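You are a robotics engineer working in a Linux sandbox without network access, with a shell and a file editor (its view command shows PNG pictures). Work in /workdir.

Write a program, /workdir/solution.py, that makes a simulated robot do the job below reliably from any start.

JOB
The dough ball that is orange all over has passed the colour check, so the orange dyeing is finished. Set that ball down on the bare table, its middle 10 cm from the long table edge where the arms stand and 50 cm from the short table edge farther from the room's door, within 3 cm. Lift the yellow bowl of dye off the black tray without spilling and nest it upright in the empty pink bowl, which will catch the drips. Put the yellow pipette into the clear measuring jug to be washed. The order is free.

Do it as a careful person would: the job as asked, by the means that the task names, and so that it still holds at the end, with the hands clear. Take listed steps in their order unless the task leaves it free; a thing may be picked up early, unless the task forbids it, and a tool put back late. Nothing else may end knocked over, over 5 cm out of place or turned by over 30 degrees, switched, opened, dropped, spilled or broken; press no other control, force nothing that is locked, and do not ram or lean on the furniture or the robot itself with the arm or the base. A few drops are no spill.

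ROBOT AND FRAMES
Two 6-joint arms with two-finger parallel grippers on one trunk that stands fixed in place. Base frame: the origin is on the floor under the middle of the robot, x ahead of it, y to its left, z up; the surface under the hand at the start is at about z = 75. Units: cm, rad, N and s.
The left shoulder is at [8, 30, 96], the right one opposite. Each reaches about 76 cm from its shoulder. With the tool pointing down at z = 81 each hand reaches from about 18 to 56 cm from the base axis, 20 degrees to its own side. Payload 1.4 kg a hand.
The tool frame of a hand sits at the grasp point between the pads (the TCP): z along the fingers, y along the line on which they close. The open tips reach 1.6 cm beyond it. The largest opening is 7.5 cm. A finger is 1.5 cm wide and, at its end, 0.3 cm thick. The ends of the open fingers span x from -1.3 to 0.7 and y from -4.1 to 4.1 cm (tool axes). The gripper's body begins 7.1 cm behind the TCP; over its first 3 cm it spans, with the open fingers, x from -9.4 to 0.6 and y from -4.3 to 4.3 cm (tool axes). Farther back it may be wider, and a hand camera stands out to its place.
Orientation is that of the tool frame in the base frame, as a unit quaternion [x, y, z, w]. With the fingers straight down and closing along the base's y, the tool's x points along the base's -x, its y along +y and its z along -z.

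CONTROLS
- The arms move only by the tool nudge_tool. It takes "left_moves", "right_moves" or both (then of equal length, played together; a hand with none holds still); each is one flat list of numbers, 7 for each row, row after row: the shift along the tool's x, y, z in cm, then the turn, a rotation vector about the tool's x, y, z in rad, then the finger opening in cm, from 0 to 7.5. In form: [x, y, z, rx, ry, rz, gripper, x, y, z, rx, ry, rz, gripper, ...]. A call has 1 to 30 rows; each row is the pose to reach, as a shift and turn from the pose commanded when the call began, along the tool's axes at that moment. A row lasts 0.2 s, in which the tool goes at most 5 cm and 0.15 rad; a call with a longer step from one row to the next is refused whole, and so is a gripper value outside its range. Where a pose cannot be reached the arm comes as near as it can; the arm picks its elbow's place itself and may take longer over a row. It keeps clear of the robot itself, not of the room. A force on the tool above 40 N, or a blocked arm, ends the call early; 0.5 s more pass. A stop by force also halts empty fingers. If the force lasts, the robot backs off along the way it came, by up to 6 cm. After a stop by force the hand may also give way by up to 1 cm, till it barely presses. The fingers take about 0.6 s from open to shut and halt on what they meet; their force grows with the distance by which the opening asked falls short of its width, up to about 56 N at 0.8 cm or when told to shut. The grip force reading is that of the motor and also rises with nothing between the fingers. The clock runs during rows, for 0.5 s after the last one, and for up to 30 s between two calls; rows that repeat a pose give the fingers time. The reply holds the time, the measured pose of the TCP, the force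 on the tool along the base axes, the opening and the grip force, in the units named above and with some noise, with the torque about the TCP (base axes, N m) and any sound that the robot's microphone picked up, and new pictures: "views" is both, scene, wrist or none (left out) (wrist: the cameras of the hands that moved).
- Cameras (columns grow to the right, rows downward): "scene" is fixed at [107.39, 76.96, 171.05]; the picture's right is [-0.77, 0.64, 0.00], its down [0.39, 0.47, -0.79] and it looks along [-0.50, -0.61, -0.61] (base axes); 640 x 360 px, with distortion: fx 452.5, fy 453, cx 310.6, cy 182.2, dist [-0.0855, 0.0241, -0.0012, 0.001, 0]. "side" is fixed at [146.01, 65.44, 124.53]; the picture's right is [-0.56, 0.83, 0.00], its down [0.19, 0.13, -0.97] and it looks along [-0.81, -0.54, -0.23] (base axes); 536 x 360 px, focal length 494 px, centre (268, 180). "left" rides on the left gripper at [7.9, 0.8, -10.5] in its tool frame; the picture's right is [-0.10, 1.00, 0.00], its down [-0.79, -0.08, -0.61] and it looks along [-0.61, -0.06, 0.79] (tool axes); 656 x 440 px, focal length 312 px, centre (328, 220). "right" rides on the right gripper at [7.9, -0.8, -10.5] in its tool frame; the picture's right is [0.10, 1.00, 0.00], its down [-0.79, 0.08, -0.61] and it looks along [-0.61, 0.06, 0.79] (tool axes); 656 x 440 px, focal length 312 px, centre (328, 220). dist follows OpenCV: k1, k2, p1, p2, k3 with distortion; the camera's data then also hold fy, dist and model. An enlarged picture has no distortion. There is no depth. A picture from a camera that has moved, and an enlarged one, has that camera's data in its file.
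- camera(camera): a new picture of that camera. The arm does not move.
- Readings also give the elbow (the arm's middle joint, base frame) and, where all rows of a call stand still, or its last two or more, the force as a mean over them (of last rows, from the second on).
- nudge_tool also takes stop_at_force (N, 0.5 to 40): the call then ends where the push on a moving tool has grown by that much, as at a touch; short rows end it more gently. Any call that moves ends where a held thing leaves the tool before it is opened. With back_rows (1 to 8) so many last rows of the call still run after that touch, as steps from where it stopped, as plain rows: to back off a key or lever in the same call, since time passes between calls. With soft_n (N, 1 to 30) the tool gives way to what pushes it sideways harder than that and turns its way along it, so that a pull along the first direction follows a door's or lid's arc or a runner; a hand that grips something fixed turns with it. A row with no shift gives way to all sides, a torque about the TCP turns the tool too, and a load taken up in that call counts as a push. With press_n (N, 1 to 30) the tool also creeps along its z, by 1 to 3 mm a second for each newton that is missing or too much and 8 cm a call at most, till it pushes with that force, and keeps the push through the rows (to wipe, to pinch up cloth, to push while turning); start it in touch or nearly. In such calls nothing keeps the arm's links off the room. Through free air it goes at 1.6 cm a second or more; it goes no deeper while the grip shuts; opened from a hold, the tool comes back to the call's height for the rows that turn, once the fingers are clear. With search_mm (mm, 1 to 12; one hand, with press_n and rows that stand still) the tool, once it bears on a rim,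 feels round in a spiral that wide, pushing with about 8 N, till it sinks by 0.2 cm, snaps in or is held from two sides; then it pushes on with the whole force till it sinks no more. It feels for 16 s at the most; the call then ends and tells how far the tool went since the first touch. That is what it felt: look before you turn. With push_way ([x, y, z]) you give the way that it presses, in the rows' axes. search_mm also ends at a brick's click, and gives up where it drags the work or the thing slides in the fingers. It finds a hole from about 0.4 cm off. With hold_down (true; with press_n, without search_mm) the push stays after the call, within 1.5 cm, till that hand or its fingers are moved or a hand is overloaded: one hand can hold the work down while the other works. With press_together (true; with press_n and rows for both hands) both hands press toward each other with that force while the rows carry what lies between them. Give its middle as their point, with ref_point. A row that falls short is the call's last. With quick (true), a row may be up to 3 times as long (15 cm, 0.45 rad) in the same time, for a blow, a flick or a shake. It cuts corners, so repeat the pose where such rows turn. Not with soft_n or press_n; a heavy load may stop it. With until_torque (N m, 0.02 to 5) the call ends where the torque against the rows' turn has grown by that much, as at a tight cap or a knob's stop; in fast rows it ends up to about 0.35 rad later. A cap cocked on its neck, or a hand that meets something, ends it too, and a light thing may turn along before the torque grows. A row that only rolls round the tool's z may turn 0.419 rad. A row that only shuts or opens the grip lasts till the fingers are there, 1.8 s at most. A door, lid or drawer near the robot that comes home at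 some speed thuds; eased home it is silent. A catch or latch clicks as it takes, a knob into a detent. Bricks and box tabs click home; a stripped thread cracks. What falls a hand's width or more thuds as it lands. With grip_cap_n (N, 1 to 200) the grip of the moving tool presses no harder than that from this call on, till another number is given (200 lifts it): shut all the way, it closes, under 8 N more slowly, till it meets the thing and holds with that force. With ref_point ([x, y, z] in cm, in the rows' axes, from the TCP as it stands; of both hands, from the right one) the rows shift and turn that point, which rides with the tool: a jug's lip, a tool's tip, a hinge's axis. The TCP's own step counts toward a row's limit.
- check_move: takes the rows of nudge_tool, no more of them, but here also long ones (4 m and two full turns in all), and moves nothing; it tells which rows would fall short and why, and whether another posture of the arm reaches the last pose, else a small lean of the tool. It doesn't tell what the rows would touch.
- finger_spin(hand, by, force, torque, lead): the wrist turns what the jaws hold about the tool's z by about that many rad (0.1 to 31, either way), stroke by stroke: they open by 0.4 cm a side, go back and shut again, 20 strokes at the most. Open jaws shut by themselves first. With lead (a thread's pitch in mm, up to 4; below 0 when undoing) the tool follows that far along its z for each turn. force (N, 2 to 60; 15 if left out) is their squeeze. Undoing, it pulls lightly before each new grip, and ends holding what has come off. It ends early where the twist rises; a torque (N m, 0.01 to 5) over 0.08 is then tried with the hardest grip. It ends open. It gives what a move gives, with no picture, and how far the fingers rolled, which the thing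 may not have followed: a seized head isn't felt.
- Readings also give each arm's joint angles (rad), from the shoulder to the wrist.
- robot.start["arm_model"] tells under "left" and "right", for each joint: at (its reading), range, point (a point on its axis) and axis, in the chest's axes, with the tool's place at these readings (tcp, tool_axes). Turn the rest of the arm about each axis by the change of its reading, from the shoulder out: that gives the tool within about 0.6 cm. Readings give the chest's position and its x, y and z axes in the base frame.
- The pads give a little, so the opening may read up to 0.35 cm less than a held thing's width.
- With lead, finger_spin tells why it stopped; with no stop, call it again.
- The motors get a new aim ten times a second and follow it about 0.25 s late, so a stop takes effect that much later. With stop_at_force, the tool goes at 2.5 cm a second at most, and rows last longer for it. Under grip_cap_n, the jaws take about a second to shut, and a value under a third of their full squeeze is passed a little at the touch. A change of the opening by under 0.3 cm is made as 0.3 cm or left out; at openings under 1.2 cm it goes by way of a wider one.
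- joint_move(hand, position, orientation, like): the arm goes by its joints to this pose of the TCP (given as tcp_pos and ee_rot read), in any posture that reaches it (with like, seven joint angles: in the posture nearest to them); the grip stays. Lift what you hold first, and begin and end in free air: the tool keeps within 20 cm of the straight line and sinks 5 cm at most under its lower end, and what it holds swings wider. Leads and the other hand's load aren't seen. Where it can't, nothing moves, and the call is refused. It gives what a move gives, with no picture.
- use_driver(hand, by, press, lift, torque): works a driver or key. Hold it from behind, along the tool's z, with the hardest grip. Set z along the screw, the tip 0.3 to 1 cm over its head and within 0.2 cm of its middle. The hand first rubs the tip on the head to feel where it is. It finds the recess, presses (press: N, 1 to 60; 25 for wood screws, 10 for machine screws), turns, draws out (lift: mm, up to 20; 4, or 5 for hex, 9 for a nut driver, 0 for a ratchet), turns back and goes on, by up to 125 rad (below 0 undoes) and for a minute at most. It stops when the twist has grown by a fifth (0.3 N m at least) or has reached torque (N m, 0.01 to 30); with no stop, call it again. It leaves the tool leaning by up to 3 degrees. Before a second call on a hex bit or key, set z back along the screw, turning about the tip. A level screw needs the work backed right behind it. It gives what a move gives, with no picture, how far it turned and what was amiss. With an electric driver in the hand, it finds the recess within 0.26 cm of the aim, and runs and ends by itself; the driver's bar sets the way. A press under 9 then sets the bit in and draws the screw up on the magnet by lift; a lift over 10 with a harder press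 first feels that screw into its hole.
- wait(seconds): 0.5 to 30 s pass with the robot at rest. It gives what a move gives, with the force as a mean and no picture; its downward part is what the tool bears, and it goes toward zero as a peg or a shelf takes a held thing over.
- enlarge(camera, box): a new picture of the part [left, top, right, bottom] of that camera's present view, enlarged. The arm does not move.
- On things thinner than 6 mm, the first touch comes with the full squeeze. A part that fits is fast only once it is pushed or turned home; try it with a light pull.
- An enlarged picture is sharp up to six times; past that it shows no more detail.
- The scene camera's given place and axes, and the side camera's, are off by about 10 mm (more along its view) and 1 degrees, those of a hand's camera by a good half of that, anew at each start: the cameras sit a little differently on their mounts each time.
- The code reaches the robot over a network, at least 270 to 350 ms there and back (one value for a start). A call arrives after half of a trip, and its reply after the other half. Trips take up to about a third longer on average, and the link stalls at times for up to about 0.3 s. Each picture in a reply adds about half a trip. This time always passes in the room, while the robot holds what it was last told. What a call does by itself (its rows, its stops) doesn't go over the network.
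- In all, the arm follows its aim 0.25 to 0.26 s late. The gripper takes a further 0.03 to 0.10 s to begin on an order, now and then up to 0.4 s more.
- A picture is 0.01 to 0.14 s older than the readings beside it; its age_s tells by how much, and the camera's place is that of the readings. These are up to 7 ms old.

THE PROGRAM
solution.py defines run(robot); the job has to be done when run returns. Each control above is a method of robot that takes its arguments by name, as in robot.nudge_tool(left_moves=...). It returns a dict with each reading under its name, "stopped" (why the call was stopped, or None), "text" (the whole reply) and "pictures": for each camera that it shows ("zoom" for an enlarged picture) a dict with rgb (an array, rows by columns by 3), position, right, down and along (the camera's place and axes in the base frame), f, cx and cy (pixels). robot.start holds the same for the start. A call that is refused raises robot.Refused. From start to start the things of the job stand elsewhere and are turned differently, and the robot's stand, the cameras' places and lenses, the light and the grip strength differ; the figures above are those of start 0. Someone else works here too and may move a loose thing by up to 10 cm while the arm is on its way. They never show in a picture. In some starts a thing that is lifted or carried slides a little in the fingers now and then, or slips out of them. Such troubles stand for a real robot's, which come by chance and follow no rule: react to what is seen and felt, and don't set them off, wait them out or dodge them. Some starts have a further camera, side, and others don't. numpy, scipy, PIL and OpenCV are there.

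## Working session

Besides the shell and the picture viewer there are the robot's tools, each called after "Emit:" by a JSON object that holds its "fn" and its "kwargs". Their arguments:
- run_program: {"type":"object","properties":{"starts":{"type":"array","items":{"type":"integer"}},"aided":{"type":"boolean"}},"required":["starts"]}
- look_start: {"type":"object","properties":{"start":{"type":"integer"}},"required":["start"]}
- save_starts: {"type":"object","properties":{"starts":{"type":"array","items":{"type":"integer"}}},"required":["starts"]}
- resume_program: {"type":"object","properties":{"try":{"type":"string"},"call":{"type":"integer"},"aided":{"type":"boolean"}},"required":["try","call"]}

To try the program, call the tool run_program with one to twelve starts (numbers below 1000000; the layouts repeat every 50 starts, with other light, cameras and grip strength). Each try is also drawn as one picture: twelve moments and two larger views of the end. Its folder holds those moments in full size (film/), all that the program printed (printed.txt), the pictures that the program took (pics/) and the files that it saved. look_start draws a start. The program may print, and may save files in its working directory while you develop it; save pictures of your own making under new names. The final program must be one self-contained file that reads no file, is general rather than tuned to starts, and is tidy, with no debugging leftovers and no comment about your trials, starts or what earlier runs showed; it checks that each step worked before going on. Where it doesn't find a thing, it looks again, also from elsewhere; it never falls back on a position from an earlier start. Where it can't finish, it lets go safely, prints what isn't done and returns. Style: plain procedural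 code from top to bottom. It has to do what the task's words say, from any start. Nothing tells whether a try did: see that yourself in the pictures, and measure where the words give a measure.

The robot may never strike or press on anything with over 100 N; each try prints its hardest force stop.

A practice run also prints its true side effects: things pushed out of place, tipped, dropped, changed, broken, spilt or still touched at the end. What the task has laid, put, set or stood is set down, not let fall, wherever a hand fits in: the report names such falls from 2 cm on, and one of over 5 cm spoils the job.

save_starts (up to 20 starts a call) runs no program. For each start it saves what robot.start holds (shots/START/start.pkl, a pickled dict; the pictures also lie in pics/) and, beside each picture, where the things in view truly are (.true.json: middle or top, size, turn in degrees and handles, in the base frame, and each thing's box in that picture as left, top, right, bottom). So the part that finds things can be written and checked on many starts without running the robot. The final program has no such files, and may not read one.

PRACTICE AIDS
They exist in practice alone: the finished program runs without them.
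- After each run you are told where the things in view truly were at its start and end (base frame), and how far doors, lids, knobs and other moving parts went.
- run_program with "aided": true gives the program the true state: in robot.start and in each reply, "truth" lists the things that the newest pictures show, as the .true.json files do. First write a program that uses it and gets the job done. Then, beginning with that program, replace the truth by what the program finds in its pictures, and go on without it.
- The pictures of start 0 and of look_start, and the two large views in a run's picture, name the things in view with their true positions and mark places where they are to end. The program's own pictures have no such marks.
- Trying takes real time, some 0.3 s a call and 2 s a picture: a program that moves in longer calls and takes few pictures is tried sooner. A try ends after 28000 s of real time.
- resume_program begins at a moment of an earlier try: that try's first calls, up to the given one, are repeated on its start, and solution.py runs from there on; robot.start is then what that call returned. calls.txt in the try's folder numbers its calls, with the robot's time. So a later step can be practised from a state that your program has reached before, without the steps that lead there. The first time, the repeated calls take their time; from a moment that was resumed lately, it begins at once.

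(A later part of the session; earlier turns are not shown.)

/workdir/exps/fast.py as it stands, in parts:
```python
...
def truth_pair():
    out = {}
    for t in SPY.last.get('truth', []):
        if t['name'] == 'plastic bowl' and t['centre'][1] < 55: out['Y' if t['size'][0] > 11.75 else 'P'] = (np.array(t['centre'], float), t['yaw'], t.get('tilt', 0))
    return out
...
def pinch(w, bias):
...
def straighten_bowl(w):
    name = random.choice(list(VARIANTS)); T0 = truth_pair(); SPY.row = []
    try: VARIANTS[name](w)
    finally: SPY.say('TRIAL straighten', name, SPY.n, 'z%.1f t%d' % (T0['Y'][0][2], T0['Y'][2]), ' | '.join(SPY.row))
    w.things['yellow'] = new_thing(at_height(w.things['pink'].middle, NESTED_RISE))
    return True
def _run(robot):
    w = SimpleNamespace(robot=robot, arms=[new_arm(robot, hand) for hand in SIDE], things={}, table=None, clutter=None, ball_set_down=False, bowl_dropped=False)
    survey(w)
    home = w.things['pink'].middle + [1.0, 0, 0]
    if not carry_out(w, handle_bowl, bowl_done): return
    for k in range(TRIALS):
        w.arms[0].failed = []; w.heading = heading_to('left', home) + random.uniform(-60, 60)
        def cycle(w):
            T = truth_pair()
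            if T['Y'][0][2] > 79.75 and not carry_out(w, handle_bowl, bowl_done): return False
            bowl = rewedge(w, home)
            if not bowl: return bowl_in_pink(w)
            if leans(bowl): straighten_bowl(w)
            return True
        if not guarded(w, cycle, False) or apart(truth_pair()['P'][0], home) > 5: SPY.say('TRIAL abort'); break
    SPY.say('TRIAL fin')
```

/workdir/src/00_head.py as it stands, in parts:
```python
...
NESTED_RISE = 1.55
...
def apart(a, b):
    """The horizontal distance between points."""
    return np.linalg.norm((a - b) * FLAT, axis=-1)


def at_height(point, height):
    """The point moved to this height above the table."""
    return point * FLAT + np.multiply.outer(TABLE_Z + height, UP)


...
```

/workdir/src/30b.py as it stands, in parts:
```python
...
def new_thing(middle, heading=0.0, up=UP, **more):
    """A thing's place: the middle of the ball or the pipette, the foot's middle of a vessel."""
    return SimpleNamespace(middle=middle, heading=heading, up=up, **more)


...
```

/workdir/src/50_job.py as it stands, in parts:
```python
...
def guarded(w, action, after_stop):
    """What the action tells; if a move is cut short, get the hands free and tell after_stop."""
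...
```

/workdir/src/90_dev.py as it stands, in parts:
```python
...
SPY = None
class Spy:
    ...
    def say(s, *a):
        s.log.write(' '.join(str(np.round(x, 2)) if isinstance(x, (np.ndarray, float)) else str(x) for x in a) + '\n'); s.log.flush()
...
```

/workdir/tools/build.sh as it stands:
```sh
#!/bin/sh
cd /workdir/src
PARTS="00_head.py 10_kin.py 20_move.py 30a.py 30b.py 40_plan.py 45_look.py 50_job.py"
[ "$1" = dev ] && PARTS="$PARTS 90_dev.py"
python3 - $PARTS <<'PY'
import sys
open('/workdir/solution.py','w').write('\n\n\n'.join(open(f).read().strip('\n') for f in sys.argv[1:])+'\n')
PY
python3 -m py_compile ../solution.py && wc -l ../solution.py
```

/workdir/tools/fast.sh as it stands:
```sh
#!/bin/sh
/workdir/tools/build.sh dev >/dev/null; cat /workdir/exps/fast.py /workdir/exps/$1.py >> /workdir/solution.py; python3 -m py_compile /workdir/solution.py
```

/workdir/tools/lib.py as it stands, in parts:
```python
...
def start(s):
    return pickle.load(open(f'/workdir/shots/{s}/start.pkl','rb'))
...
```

```bash
cd /workdir && python3 - <<'E'
s=open('exps/fast.py').read()
s=s.replace("name = random.choice(list(VARIANTS)); T0","name = SPY.variant; T0")
s=s.replace("    home = w.things['pink'].middle + [1.0, 0, 0]\n","    home = w.things['pink'].middle + [1.0, 0, 0]\n    y = round(truth_pair_of(robot.start), 1); SPY.variant = list(VARIANTS)[ASSIGN[y] % len(VARIANTS)]; print('variant', SPY.variant)\n")
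s=s.replace("if not guarded(w, cycle, False) or apart(truth_pair()['P'][0], home) > 5: SPY.say('TRIAL abort'); break",
"""ok = guarded(w, cycle, None)
        if ok is None:
            SPY.say('TRIAL stopped'); w.things['yellow'] = new_thing(at_height(w.things['pink'].middle, NESTED_RISE)); ok = guarded(w, bowl_in_pink, False)
        if not ok or apart(truth_pair()['P'][0], home) > 5: SPY.say('TRIAL abort'); break""")
s+='''
def truth_pair_of(start):
    return [t['centre'][1] for t in start['truth'] if t['name'] == 'plastic bowl' and t['size'][0] < 11.75 and t['centre'][1] < 55][0]
ASSIGN = {30.7: 0, 34.8: 1, 32.9: 2, 35.2: 3, 37.2: 4, 35.3: 5, 26.4: 6, 41.0: 7, 32.2: 8, 43.0: 9, 28.2: 10, 33.0: 11}
'''
open('exps/fast.py','w').write(s)
E
cat > exps/f1.py <<'E'
TRIALS = 30
VARIANTS = {'b+0.4': lambda w: pinch(w, 0.4), 'b+0.8': lambda w: pinch(w, 0.8), 'press': press}
E
cat > tools/fstat.py <<'E'
import sys,re,glob,collections,numpy as np
S=collections.defaultdict(list)
for f in sorted(x for a in sys.argv[1:] for x in glob.glob('/workdir/runs/%s*/log.txt'%a)):
    run=f.split('/')[-2]; n=collections.Counter(); odd=[]
    for l in open(f):
        if not l.startswith('TRIAL'): continue
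        p=l.split(); n[p[1]]+=1
        if p[1] not in('release','straighten'): continue
        key=p[1] if p[1]=='release' else p[2]
        M=re.findall(r'(\w+): z(\S+) t(\d+) out(\S+) sh(\S+) yaw(\S+) pt(\d+)',l)
        if not M: continue
        z0=float(re.search(r' z(\S+) t',l)[1]); M=[(m[0],*map(float,m[1:])) for m in M]
        prev=(None,z0,0,0,0,0,0); fall=None; kick=0; yk=0
        for m in M:
            if m[0]!='low' and prev[1]-m[1]>0.55 and fall is None: fall=m[0]
            kick=max(kick,abs(m[4]-prev[4])); yk=max(yk,abs(m[5]-prev[5])); prev=m
        big=kick>1.0 or yk>12
        S[key].append((fall,big,kick,yk,M[-1][1],M[-1][2],M[-1][4],z0))
        if big or M[-1][1]>79.7 and key!='release': odd.append(l[6:].strip())
    print(run,open(f.replace('log.txt','printed.txt')).read().split('\n')[0],dict(n))
    for o in odd: print('     ',o[:230])
for k,v in S.items():
    F=[x for x in v if x[0]]; G=[x for x in v if not x[0]]
    print(k,'n',len(v),'falls',dict(collections.Counter(x[0] for x in F)),'big in falls',sum(x[1] for x in F),'big otherwise',sum(x[1] for x in G),'fall shifts',np.sort([x[2] for x in F])[-8:].round(1),'yaws',np.sort([x[3] for x in F])[-6:],'end z max %.1f'%max(x[4] for x in v),'shift med %.1f max %.1f'%(np.median([x[6] for x in v]),max(x[6] for x in v)))
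E
tools/fast.sh f1
```

```text
(no output)
```

Emit:
{"fn": "run_program", "kwargs": {"starts": [400,403,406,409,412,415,418,421,427,430,433,436], "aided": true}}

```text
start 400: the program ran to its end; ended at 1834 s after 764 calls; force stops 0; side effects: spilled 5 ml or g; something was spilt; picture: runs/064_start400/film.png
truly, at the start (base frame, cm): all-orange dough ball middle [63.0, 20.0, 77.7], turned 90.0 degrees; craft table middle [102.0, 20.0, 37.5], turned 90.0 degrees; plastic bowl middle [66.0, 9.0, 78.0], turned 90.0 degrees; plastic bowl middle [46.2, 30.7, 77.7], turned 88.0 degrees; yellow pipette middle [45.0, 7.3, 75.5], turned -90.0 degrees; measuring jug middle [65.5, -20.0, 82.2], turned 0.0 degrees; scrap of dried leaf middle [50.8, 18.2, 75.2], turned 90.0 degrees; dark dried chickpea middle [51.3, 9.8, 75.3], turned 90.0 degrees; dark dried chickpea middle [50.1, 7.9, 75.4], turned 90.0 degrees; steel mixing bowl middle [57.0, -54.0, 80.2], turned 90.0 degrees; yellow pipette bulb middle [45.4, 1.9, 75.7], slid to -0.0 (shut 0.0, open 0.6); orange-dotted dough ball middle [70.5, 22.0, 77.4], turned 90.0 degrees; dark dried chickpea middle [59.4, -4.1, 75.4], turned 90.0 degrees; lid middle [47.5, 67.0, 86.1], turned 98.0 degrees; orange-flecked dough ball middle [72.5, 13.2, 77.4], turned 90.0 degrees; dye bottle middle [47.5, 67.0, 80.8], turned 98.0 degrees
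truly, at the end (base frame, cm): all-orange dough ball middle [63.0, 20.0, 77.7], turned 90.0 degrees; craft table middle [102.0, 20.0, 37.5], turned 90.0 degrees; plastic bowl middle [47.5, 31.0, 79.3], turned 91.0 degrees; plastic bowl middle [47.5, 31.0, 77.7], turned 71.0 degrees; measuring jug middle [65.5, -20.0, 82.2], turned 0.0 degrees; scrap of dried leaf middle [50.8, 18.2, 75.2], turned 90.0 degrees; lid middle [47.5, 67.0, 86.1], turned 98.0 degrees; orange-dotted dough ball middle [70.5, 22.0, 77.4], turned 90.0 degrees; dye bottle middle [47.5, 67.0, 80.8], turned 98.0 degrees; split dough ball middle [77.1, 28.1, 77.4], turned 90.0 degrees; steel mixing bowl middle [57.0, -54.0, 80.2], turned 90.0 degrees; orange-flecked dough ball middle [72.5, 13.2, 77.4], turned 90.0 degrees; lid middle [48.7, 73.8, 86.1], turned 80.0 degrees; dye bottle middle [48.7, 73.8, 80.8], turned 80.0 degrees; dried chickpea middle [81.2, 31.5, 75.7], turned 90.0 degrees; blue-patched dough ball middle [77.2, 14.9, 77.5], turned 90.0 degrees
truly, parts that move: yellow pipette bulb slides from 0 (shut) to 6 (open) mm: -0 at the start, -0 to -0 on the way, -0 at the end; kitchen scale tare button slides from 0 (shut) to 2 (open) mm: -0 at the start, -0 to -0 on the way, -0 at the end; red-stained pipette bulb slides from 0 (shut) to 6 (open) mm: -0 at the start, -0 to -0 on the way, -0 at the end
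variant b+0.4
A move was cut short: stopped in row 11 (left hand): the held thing left the tool; the commanded pose is now the measured one
A move was cut short: stopped in row 10 (left hand): the held thing left the tool; the commanded pose is now the measured one
A move was cut short: stopped in row 7 (left hand): the held thing left the tool; the commanded pose is now the measured one

start 403: the program crashed; ended at 540 s after 214 calls; force stops 1, the hardest at 40 N; side effects: yellow bowl tipped; pink bowl tipped; spilled 166 ml or g; pink bowl was pushed out of place; something was spilt; picture: runs/064_start403/film.png
truly, at the start (base frame, cm): all-orange dough ball middle [63.0, 20.0, 77.7], turned 90.0 degrees; craft table middle [102.0, 20.0, 37.5], turned 90.0 degrees; plastic bowl middle [66.0, 9.0, 78.0], turned 90.0 degrees; plastic bowl middle [46.1, 34.8, 77.7], turned 89.0 degrees; yellow pipette middle [42.1, -6.1, 75.5], turned 84.0 degrees; measuring jug middle [65.5, -20.0, 82.2], turned 0.0 degrees; scrap of dried leaf middle [50.8, 18.2, 75.2], turned 90.0 degrees; dark dried chickpea middle [51.3, 9.8, 75.3], turned 90.0 degrees; dark dried chickpea middle [50.1, 7.9, 75.4], turned 90.0 degrees; steel mixing bowl middle [57.0, -54.0, 80.2], turned 90.0 degrees; orange-dotted dough ball middle [70.5, 22.0, 77.4], turned 90.0 degrees; dark dried chickpea middle [59.4, -4.1, 75.4], turned 90.0 degrees; orange-flecked dough ball middle [72.5, 13.2, 77.4], turned 90.0 degrees; split dough ball middle [77.1, 28.1, 77.4], turned 90.0 degrees; kitchen scale middle [77.0, -34.5, 75.9], turned 94.0 degrees; blue-patched dough ball middle [77.2, 14.9, 77.5], turned 90.0 degrees
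truly, at the end (base frame, cm): all-orange dough ball middle [63.0, 20.0, 77.7], turned 90.0 degrees; craft table middle [102.0, 20.0, 37.5], turned 90.0 degrees; plastic bowl middle [29.4, 145.9, 5.0], turned 92.0 degrees; plastic bowl middle [52.4, 39.7, 4.8], turned 153.0 degrees; yellow pipette middle [42.1, -6.1, 75.5], turned 84.0 degrees; measuring jug middle [65.5, -20.0, 82.2], turned 0.0 degrees; scrap of dried leaf middle [50.8, 18.2, 75.2], turned 90.0 degrees; dark dried chickpea middle [51.3, 9.8, 75.3], turned 90.0 degrees; orange-dotted dough ball middle [70.5, 22.0, 77.4], turned 90.0 degrees; dark dried chickpea middle [50.1, 7.9, 75.4], turned 90.0 degrees; split dough ball middle [77.1, 28.1, 77.4], turned 90.0 degrees; steel mixing bowl middle [57.0, -54.0, 80.2], turned 90.0 degrees; orange-flecked dough ball middle [72.7, 13.4, 77.4], turned 86.0 degrees; blue-patched dough ball middle [77.3, 15.0, 77.5], turned 91.0 degrees; plastic bowl middle [63.5, 70.0, 77.7], turned 90.0 degrees; orange and pink dough ball middle [87.1, 31.9, 77.5], turned 90.0 degrees
truly, parts that move: yellow pipette bulb slides from 0 (shut) to 6 (open) mm: -0 at the start, -0 to -0 on the way, -0 at the end; kitchen scale tare button slides from 0 (shut) to 2 (open) mm: -0 at the start, -0 to -0 on the way, -0 at the end; red-stained pipette bulb slides from 0 (shut) to 6 (open) mm: -0 at the start, -0 to -0 on the way, -0 at the end
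variant b+0.8
A move was cut short: stopped in row 4 (left hand): the force on the tool passed its limit at 40 N (the readings are from after the stop); the commanded pose is now the measured one
Traceback (most recent call last):
  File "solution.py", line 1658, in run
    if not STATE: return _run(SPY)
                         ~~~~^^^^^
  File "solution.py", line 1779, in _run
    ok = guarded(w, cycle, None)
  File "solution.py", line 1539, in guarded
    return action(w)
  File "solution.py", line 1774, in cycle
    if T['Y'][0][2] > 79.75 and not carry_out(w, handle_bowl, bowl_done): return False
                                    ~~~~~~~~~^^^^^^^^^^^^^^^^^^^^^^^^^^^
  File "solution.py", line 1552, in carry_out
    if not guarded(w, handle, True):
           ~~~~~~~^^^^^^^^^^^^^^^^^
  File "solution.py", line 1539, in guarded
    return action(w)
  File "solution.py", line 1649, in g
    return f(w, *a)
  File "solution.py", line 1504, in handle_bowl
    return not leans(w.things["yellow"]) or straighten_bowl(w)
                                            ~~~~~~~~~~~~~~~^^^
  File "solution.py", line 1760, in straighten_bowl
    try: VARIANTS[name](w)
         ~~~~~~~~~~~~~~^^^
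  File "solution.py", line 1789, in <lambda>
    VARIANTS = {'b+0.4': lambda w: pinch(w, 0.4), 'b+0.8': lambda w: pinch(w, 0.8), 'press': press}
                                                                     ~~~~~^^^^^^^^
  File "solution.py", line 1745, in pinch
    CLOSE(arm); mark('shut', T0, out)
                ~~~~^^^^^^^^^^^^^^^^^
  File "solution.py", line 1695, in mark
    SPY.row.append('%s: z%.1f t%d out%+.1f sh%.1f yaw%+.0f pt%d' % (tag, T['Y'][0][2], T['Y'][2], d @ out, np.linalg.norm(d[:2]), wrapped(T['P'][1] - T0['P'][1]), T['P'][2]))
                                                                         ~^^^^^
KeyError: 'Y'

start 406: the program ran to its end; ended at 1812 s after 658 calls; force stops 0; side effects: pink bowl was pushed out of place; picture: runs/064_start406/film.png
truly, at the start (base frame, cm): all-orange dough ball middle [68.0, 20.0, 77.7], turned 90.0 degrees; craft table middle [107.0, 20.0, 37.5], turned 90.0 degrees; plastic bowl middle [71.0, 9.0, 78.0], turned 90.0 degrees; plastic bowl middle [50.8, 32.9, 77.7], turned 112.0 degrees; yellow pipette middle [50.3, 3.6, 75.5], turned 88.0 degrees; measuring jug middle [70.5, -20.0, 82.2], turned 0.0 degrees; scrap of dried leaf middle [55.8, 18.2, 75.2], turned 90.0 degrees; yellow pipette bulb middle [50.1, 9.0, 75.7], slid to -0.0 (shut 0.0, open 0.6); dark dried chickpea middle [56.3, 9.8, 75.3], turned 90.0 degrees; dark dried chickpea middle [55.1, 7.9, 75.4], turned 90.0 degrees; steel mixing bowl middle [62.0, -54.0, 80.2], turned 90.0 degrees; dark dried chickpea middle [64.4, -4.1, 75.4], turned 90.0 degrees; orange-dotted dough ball middle [75.5, 22.0, 77.4], turned 90.0 degrees; lid middle [52.5, 67.0, 86.1], turned 98.0 degrees; dye bottle middle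 [52.5, 67.0, 80.8], turned 98.0 degrees; orange-flecked dough ball middle [77.5, 13.2, 77.4], turned 90.0 degrees
truly, at the end (base frame, cm): all-orange dough ball middle [68.0, 20.0, 77.7], turned 90.0 degrees; craft table middle [107.0, 20.0, 37.5], turned 90.0 degrees; plastic bowl middle [51.8, 33.8, 79.3], turned 121.0 degrees; plastic bowl middle [51.8, 33.8, 77.7], turned -19.0 degrees; measuring jug middle [70.5, -20.0, 82.2], turned 0.0 degrees; scrap of dried leaf middle [55.8, 18.2, 75.2], turned 90.0 degrees; lid middle [52.5, 67.0, 86.1], turned 98.0 degrees; orange-dotted dough ball middle [75.5, 22.0, 77.4], turned 90.0 degrees; dye bottle middle [52.5, 67.0, 80.8], turned 98.0 degrees; split dough ball middle [82.1, 28.1, 77.4], turned 90.0 degrees; steel mixing bowl middle [62.0, -54.0, 80.2], turned 90.0 degrees; orange-flecked dough ball middle [77.5, 13.2, 77.4], turned 90.0 degrees; lid middle [53.7, 73.8, 86.1], turned 80.0 degrees; dye bottle middle [53.7, 73.8, 80.8], turned 80.0 degrees; blue-patched dough ball middle [82.2, 14.9, 77.5], turned 90.0 degrees; plastic bowl middle [68.5, 70.0, 77.7], turned 90.0 degrees
truly, parts that move: yellow pipette bulb slides from 0 (shut) to 6 (open) mm: -0 at the start, -0 to -0 on the way, -0 at the end; red-stained pipette bulb slides from 0 (shut) to 6 (open) mm: -0 at the start, -0 to -0 on the way, -0 at the end
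variant press
A move was cut short: stopped in row 10 (left hand): the held thing left the tool; the commanded pose is now the measured one

start 409: the program ran to its end; ended at 1910 s after 830 calls; force stops 0; side effects: pink bowl was pushed out of place; picture: runs/064_start409/film.png
truly, at the start (base frame, cm): all-orange dough ball middle [63.0, 20.0, 77.7], turned 90.0 degrees; craft table middle [102.0, 20.0, 37.5], turned 90.0 degrees; plastic bowl middle [66.0, 9.0, 78.0], turned 90.0 degrees; plastic bowl middle [45.3, 35.2, 77.7], turned -166.0 degrees; yellow pipette middle [46.7, -9.3, 75.5], turned -68.0 degrees; measuring jug middle [65.5, -20.0, 82.2], turned 0.0 degrees; scrap of dried leaf middle [50.8, 18.2, 75.2], turned 90.0 degrees; yellow pipette bulb middle [49.1, -14.2, 75.7], slid to -0.0 (shut 0.0, open 0.6); dark dried chickpea middle [51.3, 9.8, 75.3], turned 90.0 degrees; dark dried chickpea middle [50.1, 7.9, 75.4], turned 90.0 degrees; steel mixing bowl middle [57.0, -54.0, 80.2], turned 90.0 degrees; orange-dotted dough ball middle [70.5, 22.0, 77.4], turned 90.0 degrees; dark dried chickpea middle [59.4, -4.1, 75.4], turned 90.0 degrees; lid middle [47.5, 67.0, 86.1], turned 98.0 degrees; dye bottle middle [47.5, 67.0, 80.8], turned 98.0 degrees; orange-flecked dough ball middle [72.5, 13.2, 77.4], turned 90.0 degrees
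truly, at the end (base frame, cm): all-orange dough ball middle [63.0, 20.0, 77.7], turned 90.0 degrees; craft table middle [102.0, 20.0, 37.5], turned 90.0 degrees; plastic bowl middle [44.7, 36.1, 79.3], turned 156.0 degrees; plastic bowl middle [44.7, 36.1, 77.7], turned 36.0 degrees; yellow pipette middle [46.7, -9.3, 75.5], turned -68.0 degrees; measuring jug middle [65.5, -20.0, 82.2], turned 0.0 degrees; scrap of dried leaf middle [50.8, 18.2, 75.2], turned 90.0 degrees; lid middle [47.5, 67.0, 86.1], turned 98.0 degrees; dye bottle middle [47.5, 67.0, 80.8], turned 98.0 degrees; steel mixing bowl middle [57.0, -54.0, 80.2], turned 90.0 degrees; orange-dotted dough ball middle [70.5, 22.0, 77.4], turned 90.0 degrees; lid middle [48.7, 73.8, 86.1], turned 80.0 degrees; dye bottle middle [48.7, 73.8, 80.8], turned 80.0 degrees; split dough ball middle [77.1, 28.1, 77.4], turned 90.0 degrees; plastic bowl middle [63.5, 70.0, 77.7], turned 90.0 degrees; red-stained pipette bulb middle [81.1, 41.9, 82.3], slid to -0.0 (shut 0.0, open 0.6)
truly, parts that move: yellow pipette bulb slides from 0 (shut) to 6 (open) mm: -0 at the start, -0 to -0 on the way, -0 at the end; red-stained pipette bulb slides from 0 (shut) to 6 (open) mm: -0 at the start, -0 to -0 on the way, -0 at the end
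variant b+0.4

start 412: the program ran to its end; ended at 1706 s after 713 calls; force stops 0; side effects: spilled 38 ml or g; something was spilt; picture: runs/064_start412/film.png
truly, at the start (base frame, cm): all-orange dough ball middle [63.0, 25.0, 77.7], turned 90.0 degrees; craft table middle [102.0, 25.0, 37.5], turned 90.0 degrees; plastic bowl middle [66.0, 14.0, 78.0], turned 90.0 degrees; plastic bowl middle [45.4, 37.2, 77.7], turned 14.0 degrees; yellow pipette middle [46.8, 4.9, 75.5], turned 141.0 degrees; measuring jug middle [65.5, -15.0, 82.2], turned 0.0 degrees; scrap of dried leaf middle [50.8, 23.2, 75.2], turned 90.0 degrees; dark dried chickpea middle [51.3, 14.8, 75.3], turned 90.0 degrees; dark dried chickpea middle [50.1, 12.9, 75.4], turned 90.0 degrees; yellow pipette bulb middle [42.3, 7.9, 75.7], slid to -0.0 (shut 0.0, open 0.6); steel mixing bowl middle [57.0, -49.0, 80.2], turned 90.0 degrees; orange-dotted dough ball middle [70.5, 27.0, 77.4], turned 90.0 degrees; orange-flecked dough ball middle [72.5, 18.2, 77.4], turned 90.0 degrees; dark dried chickpea middle [59.4, 0.9, 75.4], turned 90.0 degrees; kitchen scale middle [77.0, -29.5, 75.9], turned 94.0 degrees; split dough ball middle [77.1, 33.1, 77.4], turned 90.0 degrees
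truly, at the end (base frame, cm): all-orange dough ball middle [63.0, 25.0, 77.7], turned 90.0 degrees; craft table middle [102.0, 25.0, 37.5], turned 90.0 degrees; plastic bowl middle [45.4, 37.2, 79.3], turned 148.0 degrees; plastic bowl middle [45.4, 37.2, 77.7], turned -172.0 degrees; measuring jug middle [65.5, -15.0, 82.2], turned 0.0 degrees; scrap of dried leaf middle [50.8, 23.2, 75.2], turned 90.0 degrees; orange-dotted dough ball middle [70.5, 27.0, 77.4], turned 90.0 degrees; steel mixing bowl middle [57.0, -49.0, 80.2], turned 90.0 degrees; orange-flecked dough ball middle [72.5, 18.2, 77.4], turned 90.0 degrees; lid middle [47.5, 72.0, 86.1], turned 98.0 degrees; split dough ball middle [77.1, 33.1, 77.4], turned 90.0 degrees; dye bottle middle [47.5, 72.0, 80.8], turned 98.0 degrees; blue-patched dough ball middle [77.2, 19.9, 77.5], turned 90.0 degrees; dented dough ball middle [73.0, 7.1, 77.6], turned 90.0 degrees; lid middle [48.7, 78.8, 86.1], turned 80.0 degrees
truly, parts that move: yellow pipette bulb slides from 0 (shut) to 6 (open) mm: -0 at the start, -0 to -0 on the way, -0 at the end; red-stained pipette bulb slides from 0 (shut) to 6 (open) mm: -0 at the start, -0 to -0 on the way, -0 at the end
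variant b+0.8
A move was cut short: stopped in row 9 (left hand): the held thing left the tool; the commanded pose is now the measured one
A move was cut short: stopped in row 6 (left hand): the held thing left the tool; the commanded pose is now the measured one
A move was cut short: stopped in row 7 (left hand): the held thing left the tool; the commanded pose is now the measured one
A move was cut short: stopped in row 6 (left hand): the held thing left the tool; the commanded pose is now the measured one

start 415: the program ran to its end; ended at 1417 s after 549 calls; force stops 0; side effects: spilled 16 ml or g; pink bowl was pushed out of place; something was spilt; picture: runs/064_start415/film.png
truly, at the start (base frame, cm): all-orange dough ball middle [63.0, 25.0, 77.7], turned 90.0 degrees; craft table middle [102.0, 25.0, 37.5], turned 90.0 degrees; plastic bowl middle [66.0, 14.0, 78.0], turned 90.0 degrees; plastic bowl middle [44.6, 35.3, 77.7], turned 179.0 degrees; yellow pipette middle [42.1, 13.8, 75.5], turned 107.0 degrees; measuring jug middle [65.5, -15.0, 82.2], turned 0.0 degrees; yellow pipette bulb middle [40.2, 18.9, 75.7], slid to -0.0 (shut 0.0, open 0.6); scrap of dried leaf middle [50.8, 23.2, 75.2], turned 90.0 degrees; dark dried chickpea middle [51.3, 14.8, 75.3], turned 90.0 degrees; dark dried chickpea middle [50.1, 12.9, 75.4], turned 90.0 degrees; steel mixing bowl middle [57.0, -49.0, 80.2], turned 90.0 degrees; orange-dotted dough ball middle [70.5, 27.0, 77.4], turned 90.0 degrees; orange-flecked dough ball middle [72.5, 18.2, 77.4], turned 90.0 degrees; dark dried chickpea middle [59.4, 0.9, 75.4], turned 90.0 degrees; split dough ball middle [77.1, 33.1, 77.4], turned 90.0 degrees; kitchen scale middle [77.0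, -29.5, 75.9], turned 94.0 degrees
truly, at the end (base frame, cm): all-orange dough ball middle [63.0, 25.0, 77.7], turned 90.0 degrees; craft table middle [102.0, 25.0, 37.5], turned 90.0 degrees; plastic bowl middle [57.9, 47.5, 77.7], turned 87.0 degrees; plastic bowl middle [47.4, 37.0, 77.7], turned 124.0 degrees; yellow pipette middle [42.1, 13.8, 75.5], turned 107.0 degrees; measuring jug middle [65.5, -15.0, 82.2], turned 0.0 degrees; yellow pipette bulb middle [40.2, 18.9, 75.7], slid to -0.0 (shut 0.0, open 0.6); scrap of dried leaf middle [50.8, 23.2, 75.2], turned 90.0 degrees; dark dried chickpea middle [50.1, 12.9, 75.4], turned 90.0 degrees; steel mixing bowl middle [57.0, -49.0, 80.2], turned 90.0 degrees; lid middle [47.5, 72.0, 86.1], turned 98.0 degrees; orange-dotted dough ball middle [70.5, 27.0, 77.4], turned 90.0 degrees; dye bottle middle [47.5, 72.0, 80.8], turned 98.0 degrees
truly, parts that move: yellow pipette bulb slides from 0 (shut) to 6 (open) mm: -0 at the start, -0 to -0 on the way, -0 at the end; red-stained pipette bulb slides from 0 (shut) to 6 (open) mm: -0 at the start, -0 to -0 on the way, -0 at the end
variant press
A move was cut short: stopped in row 3 (left hand): the held thing left the tool; the commanded pose is now the measured one
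A move was cut short: stopped in row 10 (left hand): the held thing left the tool; the commanded pose is now the measured one

start 418: the program ran to its end; ended at 585 s after 239 calls; force stops 0; side effects: pink bowl was pushed out of place; picture: runs/064_start418/film.png
truly, at the start (base frame, cm): all-orange dough ball middle [68.0, 20.0, 77.7], turned 90.0 degrees; craft table middle [107.0, 20.0, 37.5], turned 90.0 degrees; plastic bowl middle [71.0, 9.0, 78.0], turned 90.0 degrees; plastic bowl middle [51.8, 26.4, 77.7], turned 83.0 degrees; yellow pipette middle [50.5, 10.7, 75.5], turned -77.0 degrees; measuring jug middle [70.5, -20.0, 82.2], turned 0.0 degrees; scrap of dried leaf middle [55.8, 18.2, 75.2], turned 90.0 degrees; dark dried chickpea middle [56.3, 9.8, 75.3], turned 90.0 degrees; dark dried chickpea middle [55.1, 7.9, 75.4], turned 90.0 degrees; yellow pipette bulb middle [52.1, 5.5, 75.7], slid to -0.0 (shut 0.0, open 0.6); steel mixing bowl middle [62.0, -54.0, 80.2], turned 90.0 degrees; dark dried chickpea middle [64.4, -4.1, 75.4], turned 90.0 degrees; orange-dotted dough ball middle [75.5, 22.0, 77.4], turned 90.0 degrees; lid middle [52.5, 67.0, 86.1], turned 98.0 degrees; dye bottle middle [52.5, 67.0, 80.8], turned 98.0 degrees; orange-flecked dough ball middle [77.5, 13.2, 77.4], turned 90.0 degrees
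truly, at the end (base frame, cm): all-orange dough ball middle [68.0, 20.0, 77.7], turned 90.0 degrees; craft table middle [107.0, 20.0, 37.5], turned 90.0 degrees; plastic bowl middle [50.8, 25.7, 77.7], turned 68.0 degrees; plastic bowl middle [52.2, 27.3, 2.7], turned 31.0 degrees; yellow pipette middle [50.5, 10.7, 75.5], turned -77.0 degrees; measuring jug middle [70.5, -20.0, 82.2], turned 0.0 degrees; yellow pipette bulb middle [52.1, 5.5, 75.7], slid to -0.0 (shut 0.0, open 0.6); dark dried chickpea middle [55.1, 7.9, 75.4], turned 90.0 degrees; dark dried chickpea middle [56.3, 9.8, 75.3], turned 90.0 degrees; scrap of dried leaf middle [55.8, 18.2, 75.2], turned 90.0 degrees; lid middle [52.5, 67.0, 86.1], turned 98.0 degrees; dark dried chickpea middle [64.4, -4.1, 75.4], turned 90.0 degrees; dye bottle middle [52.5, 67.0, 80.8], turned 98.0 degrees; lid middle [53.7, 73.8, 86.1], turned 80.0 degrees
truly, parts that move: yellow pipette bulb slides from 0 (shut) to 6 (open) mm: -0 at the start, -0 to -0 on the way, -0 at the end; red-stained pipette bulb slides from 0 (shut) to 6 (open) mm: -0 at the start, -0 to -0 on the way, -0 at the end
variant b+0.4
A move was cut short: stopped in row 8 (left hand): the held thing left the tool; the commanded pose is now the measured one

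start 421: the program ran to its end; ended at 545 s after 223 calls; force stops 0; side effects: pink bowl tipped; pink bowl was pushed out of place; picture: runs/064_start421/film.png
truly, at the start (base frame, cm): all-orange dough ball middle [63.0, 25.0, 77.7], turned 90.0 degrees; craft table middle [102.0, 25.0, 37.5], turned 90.0 degrees; plastic bowl middle [66.0, 14.0, 78.0], turned 90.0 degrees; plastic bowl middle [46.0, 41.0, 77.7], turned 107.0 degrees; yellow pipette middle [45.9, 1.5, 75.5], turned 178.0 degrees; measuring jug middle [65.5, -15.0, 82.2], turned 0.0 degrees; scrap of dried leaf middle [50.8, 23.2, 75.2], turned 90.0 degrees; dark dried chickpea middle [51.3, 14.8, 75.3], turned 90.0 degrees; dark dried chickpea middle [50.1, 12.9, 75.4], turned 90.0 degrees; steel mixing bowl middle [57.0, -49.0, 80.2], turned 90.0 degrees; yellow pipette bulb middle [40.5, 1.3, 75.7], slid to -0.0 (shut 0.0, open 0.6); orange-dotted dough ball middle [70.5, 27.0, 77.4], turned 90.0 degrees; orange-flecked dough ball middle [72.5, 18.2, 77.4], turned 90.0 degrees; dark dried chickpea middle [59.4, 0.9, 75.4], turned 90.0 degrees; kitchen scale middle [77.0, -29.5, 75.9], turned 94.0 degrees; split dough ball middle [77.1, 33.1, 77.4], turned 90.0 degrees
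truly, at the end (base frame, cm): all-orange dough ball middle [63.0, 25.0, 77.7], turned 90.0 degrees; craft table middle [102.0, 25.0, 37.5], turned 90.0 degrees; plastic bowl middle [44.9, 40.1, 77.7], turned 103.0 degrees; plastic bowl middle [58.5, 37.7, 4.8], turned 96.0 degrees; measuring jug middle [65.5, -15.0, 82.2], turned 0.0 degrees; scrap of dried leaf middle [50.8, 23.2, 75.2], turned 90.0 degrees; orange-dotted dough ball middle [70.5, 27.0, 77.4], turned 90.0 degrees; steel mixing bowl middle [57.0, -49.0, 80.2], turned 90.0 degrees; lid middle [47.5, 72.0, 86.1], turned 98.0 degrees; dye bottle middle [47.5, 72.0, 80.8], turned 98.0 degrees; split dough ball middle [77.1, 33.1, 77.4], turned 90.0 degrees; orange-flecked dough ball middle [72.5, 18.2, 77.4], turned 90.0 degrees; blue-patched dough ball middle [77.2, 19.9, 77.5], turned 90.0 degrees; lid middle [48.7, 78.8, 86.1], turned 80.0 degrees; dye bottle middle [48.7, 78.8, 80.8], turned 80.0 degrees; plastic bowl middle [63.5, 75.0, 77.7], turned 90.0 degrees
truly, parts that move: yellow pipette bulb slides from 0 (shut) to 6 (open) mm: -0 at the start, -0 to -0 on the way, -0 at the end; red-stained pipette bulb slides from 0 (shut) to 6 (open) mm: -0 at the start, -0 to -0 on the way, -0 at the end
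variant b+0.8

start 427: the program ran to its end; ended at 600 s after 226 calls; force stops 0; side effects: spilled 18 ml or g; pink bowl was pushed out of place; something was spilt; picture: runs/064_start427/film.png
truly, at the start (base frame, cm): all-orange dough ball middle [58.0, 15.0, 77.7], turned 90.0 degrees; craft table middle [97.0, 15.0, 37.5], turned 90.0 degrees; plastic bowl middle [61.0, 4.0, 78.0], turned 90.0 degrees; plastic bowl middle [40.1, 32.2, 77.7], turned -80.0 degrees; yellow pipette middle [45.3, -14.9, 75.5], turned 102.0 degrees; measuring jug middle [60.5, -25.0, 82.2], turned 0.0 degrees; scrap of dried leaf middle [45.8, 13.2, 75.2], turned 90.0 degrees; yellow pipette bulb middle [43.8, -9.7, 75.7], slid to -0.0 (shut 0.0, open 0.6); dark dried chickpea middle [54.4, -9.1, 75.4], turned 90.0 degrees; dark dried chickpea middle [46.3, 4.8, 75.3], turned 90.0 degrees; dark dried chickpea middle [45.1, 2.9, 75.4], turned 90.0 degrees; orange-dotted dough ball middle [65.5, 17.0, 77.4], turned 90.0 degrees; lid middle [42.5, 62.0, 86.1], turned 98.0 degrees; steel mixing bowl middle [52.0, -59.0, 80.2], turned 90.0 degrees; dye bottle middle [42.5, 62.0, 80.8], turned 98.0 degrees; split dough ball middle [72.1, 23.1, 77.4], turned 90.0 degrees
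truly, at the end (base frame, cm): all-orange dough ball middle [58.0, 15.0, 77.7], turned 90.0 degrees; craft table middle [97.0, 15.0, 37.5], turned 90.0 degrees; plastic bowl middle [46.1, 30.9, 79.3], turned 90.0 degrees; plastic bowl middle [46.1, 30.9, 77.7], turned -90.0 degrees; yellow pipette middle [45.3, -14.9, 75.5], turned 102.0 degrees; measuring jug middle [60.5, -25.0, 82.2], turned 0.0 degrees; scrap of dried leaf middle [45.8, 13.2, 75.2], turned 90.0 degrees; lid middle [42.5, 62.0, 86.1], turned 98.0 degrees; steel mixing bowl middle [52.0, -59.0, 80.2], turned 90.0 degrees; dye bottle middle [42.5, 62.0, 80.8], turned 98.0 degrees; dark dried chickpea middle [46.3, 4.8, 75.3], turned 90.0 degrees; dark dried chickpea middle [45.1, 2.9, 75.4], turned 90.0 degrees; lid middle [43.7, 68.8, 86.1], turned 80.0 degrees; orange-dotted dough ball middle [65.5, 17.0, 77.4], turned 90.0 degrees; dye bottle middle [43.7, 68.8, 80.8], turned 80.0 degrees; dark dried chickpea middle [54.4, -9.1, 75.4], turned 90.0 degrees
truly, parts that move: yellow pipette bulb slides from 0 (shut) to 6 (open) mm: -0 at the start, -0 to -0 on the way, -0 at the end; red-stained pipette bulb slides from 0 (shut) to 6 (open) mm: -0 at the start, -0 to -0 on the way, -0 at the end; kitchen scale tare button slides from 0 (shut) to 2 (open) mm: -0 at the start, -0 to -0 on the way, -0 at the end
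variant press
A move was cut short: stopped in row 6 (left hand): the held thing left the tool; the commanded pose is now the measured one

start 430: the program ran to its end; ended at 1696 s after 704 calls; force stops 0; side effects: pipette on the floor; spilled 144 ml or g; leaf scrap was pushed out of place; pink bowl was pushed out of place; something was spilt; picture: runs/064_start430/film.png
truly, at the start (base frame, cm): all-orange dough ball middle [68.0, 25.0, 77.7], turned 90.0 degrees; craft table middle [107.0, 25.0, 37.5], turned 90.0 degrees; plastic bowl middle [71.0, 14.0, 78.0], turned 90.0 degrees; plastic bowl middle [51.3, 43.0, 77.7], turned 170.0 degrees; yellow pipette middle [48.5, 13.6, 75.5], turned -121.0 degrees; measuring jug middle [70.5, -15.0, 82.2], turned 0.0 degrees; scrap of dried leaf middle [55.8, 23.2, 75.2], turned 90.0 degrees; yellow pipette bulb middle [46.0, 8.8, 75.7], slid to -0.0 (shut 0.0, open 0.6); steel mixing bowl middle [62.0, -49.0, 80.2], turned 90.0 degrees; orange-dotted dough ball middle [75.5, 27.0, 77.4], turned 90.0 degrees; dark dried chickpea middle [64.4, 0.9, 75.4], turned 90.0 degrees; orange-flecked dough ball middle [77.5, 18.2, 77.4], turned 90.0 degrees; split dough ball middle [82.1, 33.1, 77.4], turned 90.0 degrees; kitchen scale middle [82.0, -29.5, 75.9], turned 94.0 degrees; lid middle [52.5, 72.0, 86.1], turned 98.0 degrees; blue-patched dough ball middle [82.2, 19.9, 77.5], turned 90.0 degrees
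truly, at the end (base frame, cm): all-orange dough ball middle [68.0, 25.0, 77.7], turned 90.0 degrees; craft table middle [107.0, 25.0, 37.5], turned 90.0 degrees; plastic bowl middle [51.0, 48.5, 77.7], turned 171.0 degrees; plastic bowl middle [51.7, 21.1, 77.7], turned 162.0 degrees; yellow pipette middle [30.5, 5.0, 0.4], turned -28.0 degrees; measuring jug middle [70.5, -15.0, 82.2], turned 0.0 degrees; scrap of dried leaf middle [60.9, 25.1, 75.2], turned 81.0 degrees; lid middle [52.5, 72.0, 86.1], turned 98.0 degrees; dye bottle middle [52.5, 72.0, 80.8], turned 98.0 degrees; lid middle [53.7, 78.8, 86.1], turned 80.0 degrees; dye bottle middle [53.7, 78.8, 80.8], turned 80.0 degrees; orange-dotted dough ball middle [75.5, 27.0, 77.4], turned 90.0 degrees; steel mixing bowl middle [62.0, -49.0, 80.2], turned 90.0 degrees; plastic bowl middle [68.5, 75.0, 77.7], turned 90.0 degrees; split dough ball middle [82.1, 33.1, 77.4], turned 90.0 degrees; lid middle [52.5, 85.6, 86.1], turned 93.0 degrees
truly, parts that move: yellow pipette bulb slides from 0 (shut) to 6 (open) mm: -0 at the start, -0 to -0 on the way, -0 at the end; red-stained pipette bulb slides from 0 (shut) to 6 (open) mm: -0 at the start, -0 to -0 on the way, -0 at the end
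variant b+0.4

start 433: the program ran to its end; ended at 1812 s after 776 calls; force stops 0; side effects: none; picture: runs/064_start433/film.png
truly, at the start (base frame, cm): all-orange dough ball middle [63.0, 20.0, 77.7], turned 90.0 degrees; craft table middle [102.0, 20.0, 37.5], turned 90.0 degrees; plastic bowl middle [66.0, 9.0, 78.0], turned 90.0 degrees; plastic bowl middle [45.7, 28.2, 77.7], turned -68.0 degrees; yellow pipette middle [46.0, -8.1, 75.5], turned 110.0 degrees; measuring jug middle [65.5, -20.0, 82.2], turned 0.0 degrees; scrap of dried leaf middle [50.8, 18.2, 75.2], turned 90.0 degrees; dark dried chickpea middle [51.3, 9.8, 75.3], turned 90.0 degrees; dark dried chickpea middle [50.1, 7.9, 75.4], turned 90.0 degrees; steel mixing bowl middle [57.0, -54.0, 80.2], turned 90.0 degrees; orange-dotted dough ball middle [70.5, 22.0, 77.4], turned 90.0 degrees; dark dried chickpea middle [59.4, -4.1, 75.4], turned 90.0 degrees; lid middle [47.5, 67.0, 86.1], turned 98.0 degrees; orange-flecked dough ball middle [72.5, 13.2, 77.4], turned 90.0 degrees; dye bottle middle [47.5, 67.0, 80.8], turned 98.0 degrees; split dough ball middle [77.1, 28.1, 77.4], turned 90.0 degrees
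truly, at the end (base frame, cm): all-orange dough ball middle [63.0, 20.0, 77.7], turned 90.0 degrees; craft table middle [102.0, 20.0, 37.5], turned 90.0 degrees; plastic bowl middle [46.4, 27.7, 79.6], turned -115.0 degrees; plastic bowl middle [46.4, 27.7, 77.7], turned -7.0 degrees; yellow pipette middle [46.0, -8.1, 75.5], turned 110.0 degrees; measuring jug middle [65.5, -20.0, 82.2], turned 0.0 degrees; scrap of dried leaf middle [50.8, 18.2, 75.2], turned 90.0 degrees; dark dried chickpea middle [50.1, 7.9, 75.4], turned 90.0 degrees; orange-dotted dough ball middle [70.5, 22.0, 77.4], turned 90.0 degrees; orange-flecked dough ball middle [72.5, 13.2, 77.4], turned 90.0 degrees; steel mixing bowl middle [57.0, -54.0, 80.2], turned 90.0 degrees; split dough ball middle [77.1, 28.1, 77.4], turned 90.0 degrees; dark dried chickpea middle [59.4, -4.1, 75.4], turned 90.0 degrees; blue-patched dough ball middle [77.2, 14.9, 77.5], turned 90.0 degrees; lid middle [47.5, 67.0, 86.1], turned 98.0 degrees; dye bottle middle [47.5, 67.0, 80.8], turned 98.0 degrees
truly, parts that move: yellow pipette bulb slides from 0 (shut) to 6 (open) mm: -0 at the start, -0 to -0 on the way, -0 at the end; red-stained pipette bulb slides from 0 (shut) to 6 (open) mm: -0 at the start, -0 to -0 on the way, -0 at the end
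variant b+0.8

start 436: the program ran to its end; ended at 1688 s after 647 calls; force stops 2, the hardest at 40 N; side effects: spilled 20 ml or g; pink bowl was pushed out of place; something was spilt; picture: runs/064_start436/film.png
truly, at the start (base frame, cm): all-orange dough ball middle [58.0, 20.0, 77.7], turned 90.0 degrees; craft table middle [97.0, 20.0, 37.5], turned 90.0 degrees; plastic bowl middle [61.0, 9.0, 78.0], turned 90.0 degrees; plastic bowl middle [40.6, 33.0, 77.7], turned 76.0 degrees; yellow pipette middle [39.6, 8.9, 75.5], turned 109.0 degrees; measuring jug middle [60.5, -20.0, 82.2], turned 0.0 degrees; scrap of dried leaf middle [45.8, 18.2, 75.2], turned 90.0 degrees; yellow pipette bulb middle [37.5, 13.9, 75.7], slid to -0.0 (shut 0.0, open 0.6); dark dried chickpea middle [46.3, 9.8, 75.3], turned 90.0 degrees; dark dried chickpea middle [45.1, 7.9, 75.4], turned 90.0 degrees; steel mixing bowl middle [52.0, -54.0, 80.2], turned 90.0 degrees; orange-dotted dough ball middle [65.5, 22.0, 77.4], turned 90.0 degrees; dark dried chickpea middle [54.4, -4.1, 75.4], turned 90.0 degrees; orange-flecked dough ball middle [67.5, 13.2, 77.4], turned 90.0 degrees; split dough ball middle [72.1, 28.1, 77.4], turned 90.0 degrees; kitchen scale middle [72.0, -34.5, 75.9], turned 94.0 degrees
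truly, at the end (base frame, cm): all-orange dough ball middle [58.0, 20.0, 77.7], turned 90.0 degrees; craft table middle [97.0, 20.0, 37.5], turned 90.0 degrees; plastic bowl middle [42.0, 33.3, 79.3], turned -8.0 degrees; plastic bowl middle [42.0, 33.3, 77.7], turned -128.0 degrees; measuring jug middle [60.5, -20.0, 82.2], turned 0.0 degrees; steel mixing bowl middle [52.0, -54.0, 80.2], turned 90.0 degrees; orange-dotted dough ball middle [65.5, 22.0, 77.4], turned 90.0 degrees; lid middle [42.5, 67.0, 86.1], turned 98.0 degrees; dye bottle middle [42.5, 67.0, 80.8], turned 98.0 degrees; split dough ball middle [72.1, 28.1, 77.4], turned 90.0 degrees; orange-flecked dough ball middle [67.5, 13.2, 77.4], turned 90.0 degrees; blue-patched dough ball middle [72.2, 14.9, 77.5], turned 90.0 degrees; lid middle [43.7, 73.8, 86.1], turned 80.0 degrees; dark dried chickpea middle [54.4, -4.1, 75.4], turned 90.0 degrees; dye bottle middle [43.7, 73.8, 80.8], turned 80.0 degrees
truly, parts that move: yellow pipette bulb slides from 0 (shut) to 6 (open) mm: -0 at the start, -0 to -0 on the way, -0 at the end; kitchen scale tare button slides from 0 (shut) to 2 (open) mm: -0 at the start, -0 to -0 on the way, -0 at the end; red-stained pipette bulb slides from 0 (shut) to 6 (open) mm: -0 at the start, -0 to -0 on the way, -0 at the end
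variant press
A move was cut short: stopped in row 1 (left hand): the force on the tool passed its limit at 40 N (the readings are from after the stop); the commanded pose is now the measured one
A move was cut short: stopped in row 4 (left hand): the held thing left the tool; the commanded pose is now the measured one
A move was cut short: stopped in row 1 (left hand): the force on the tool passed its limit at 40 N (the readings are from after the stop); the commanded pose is now the measured one
```

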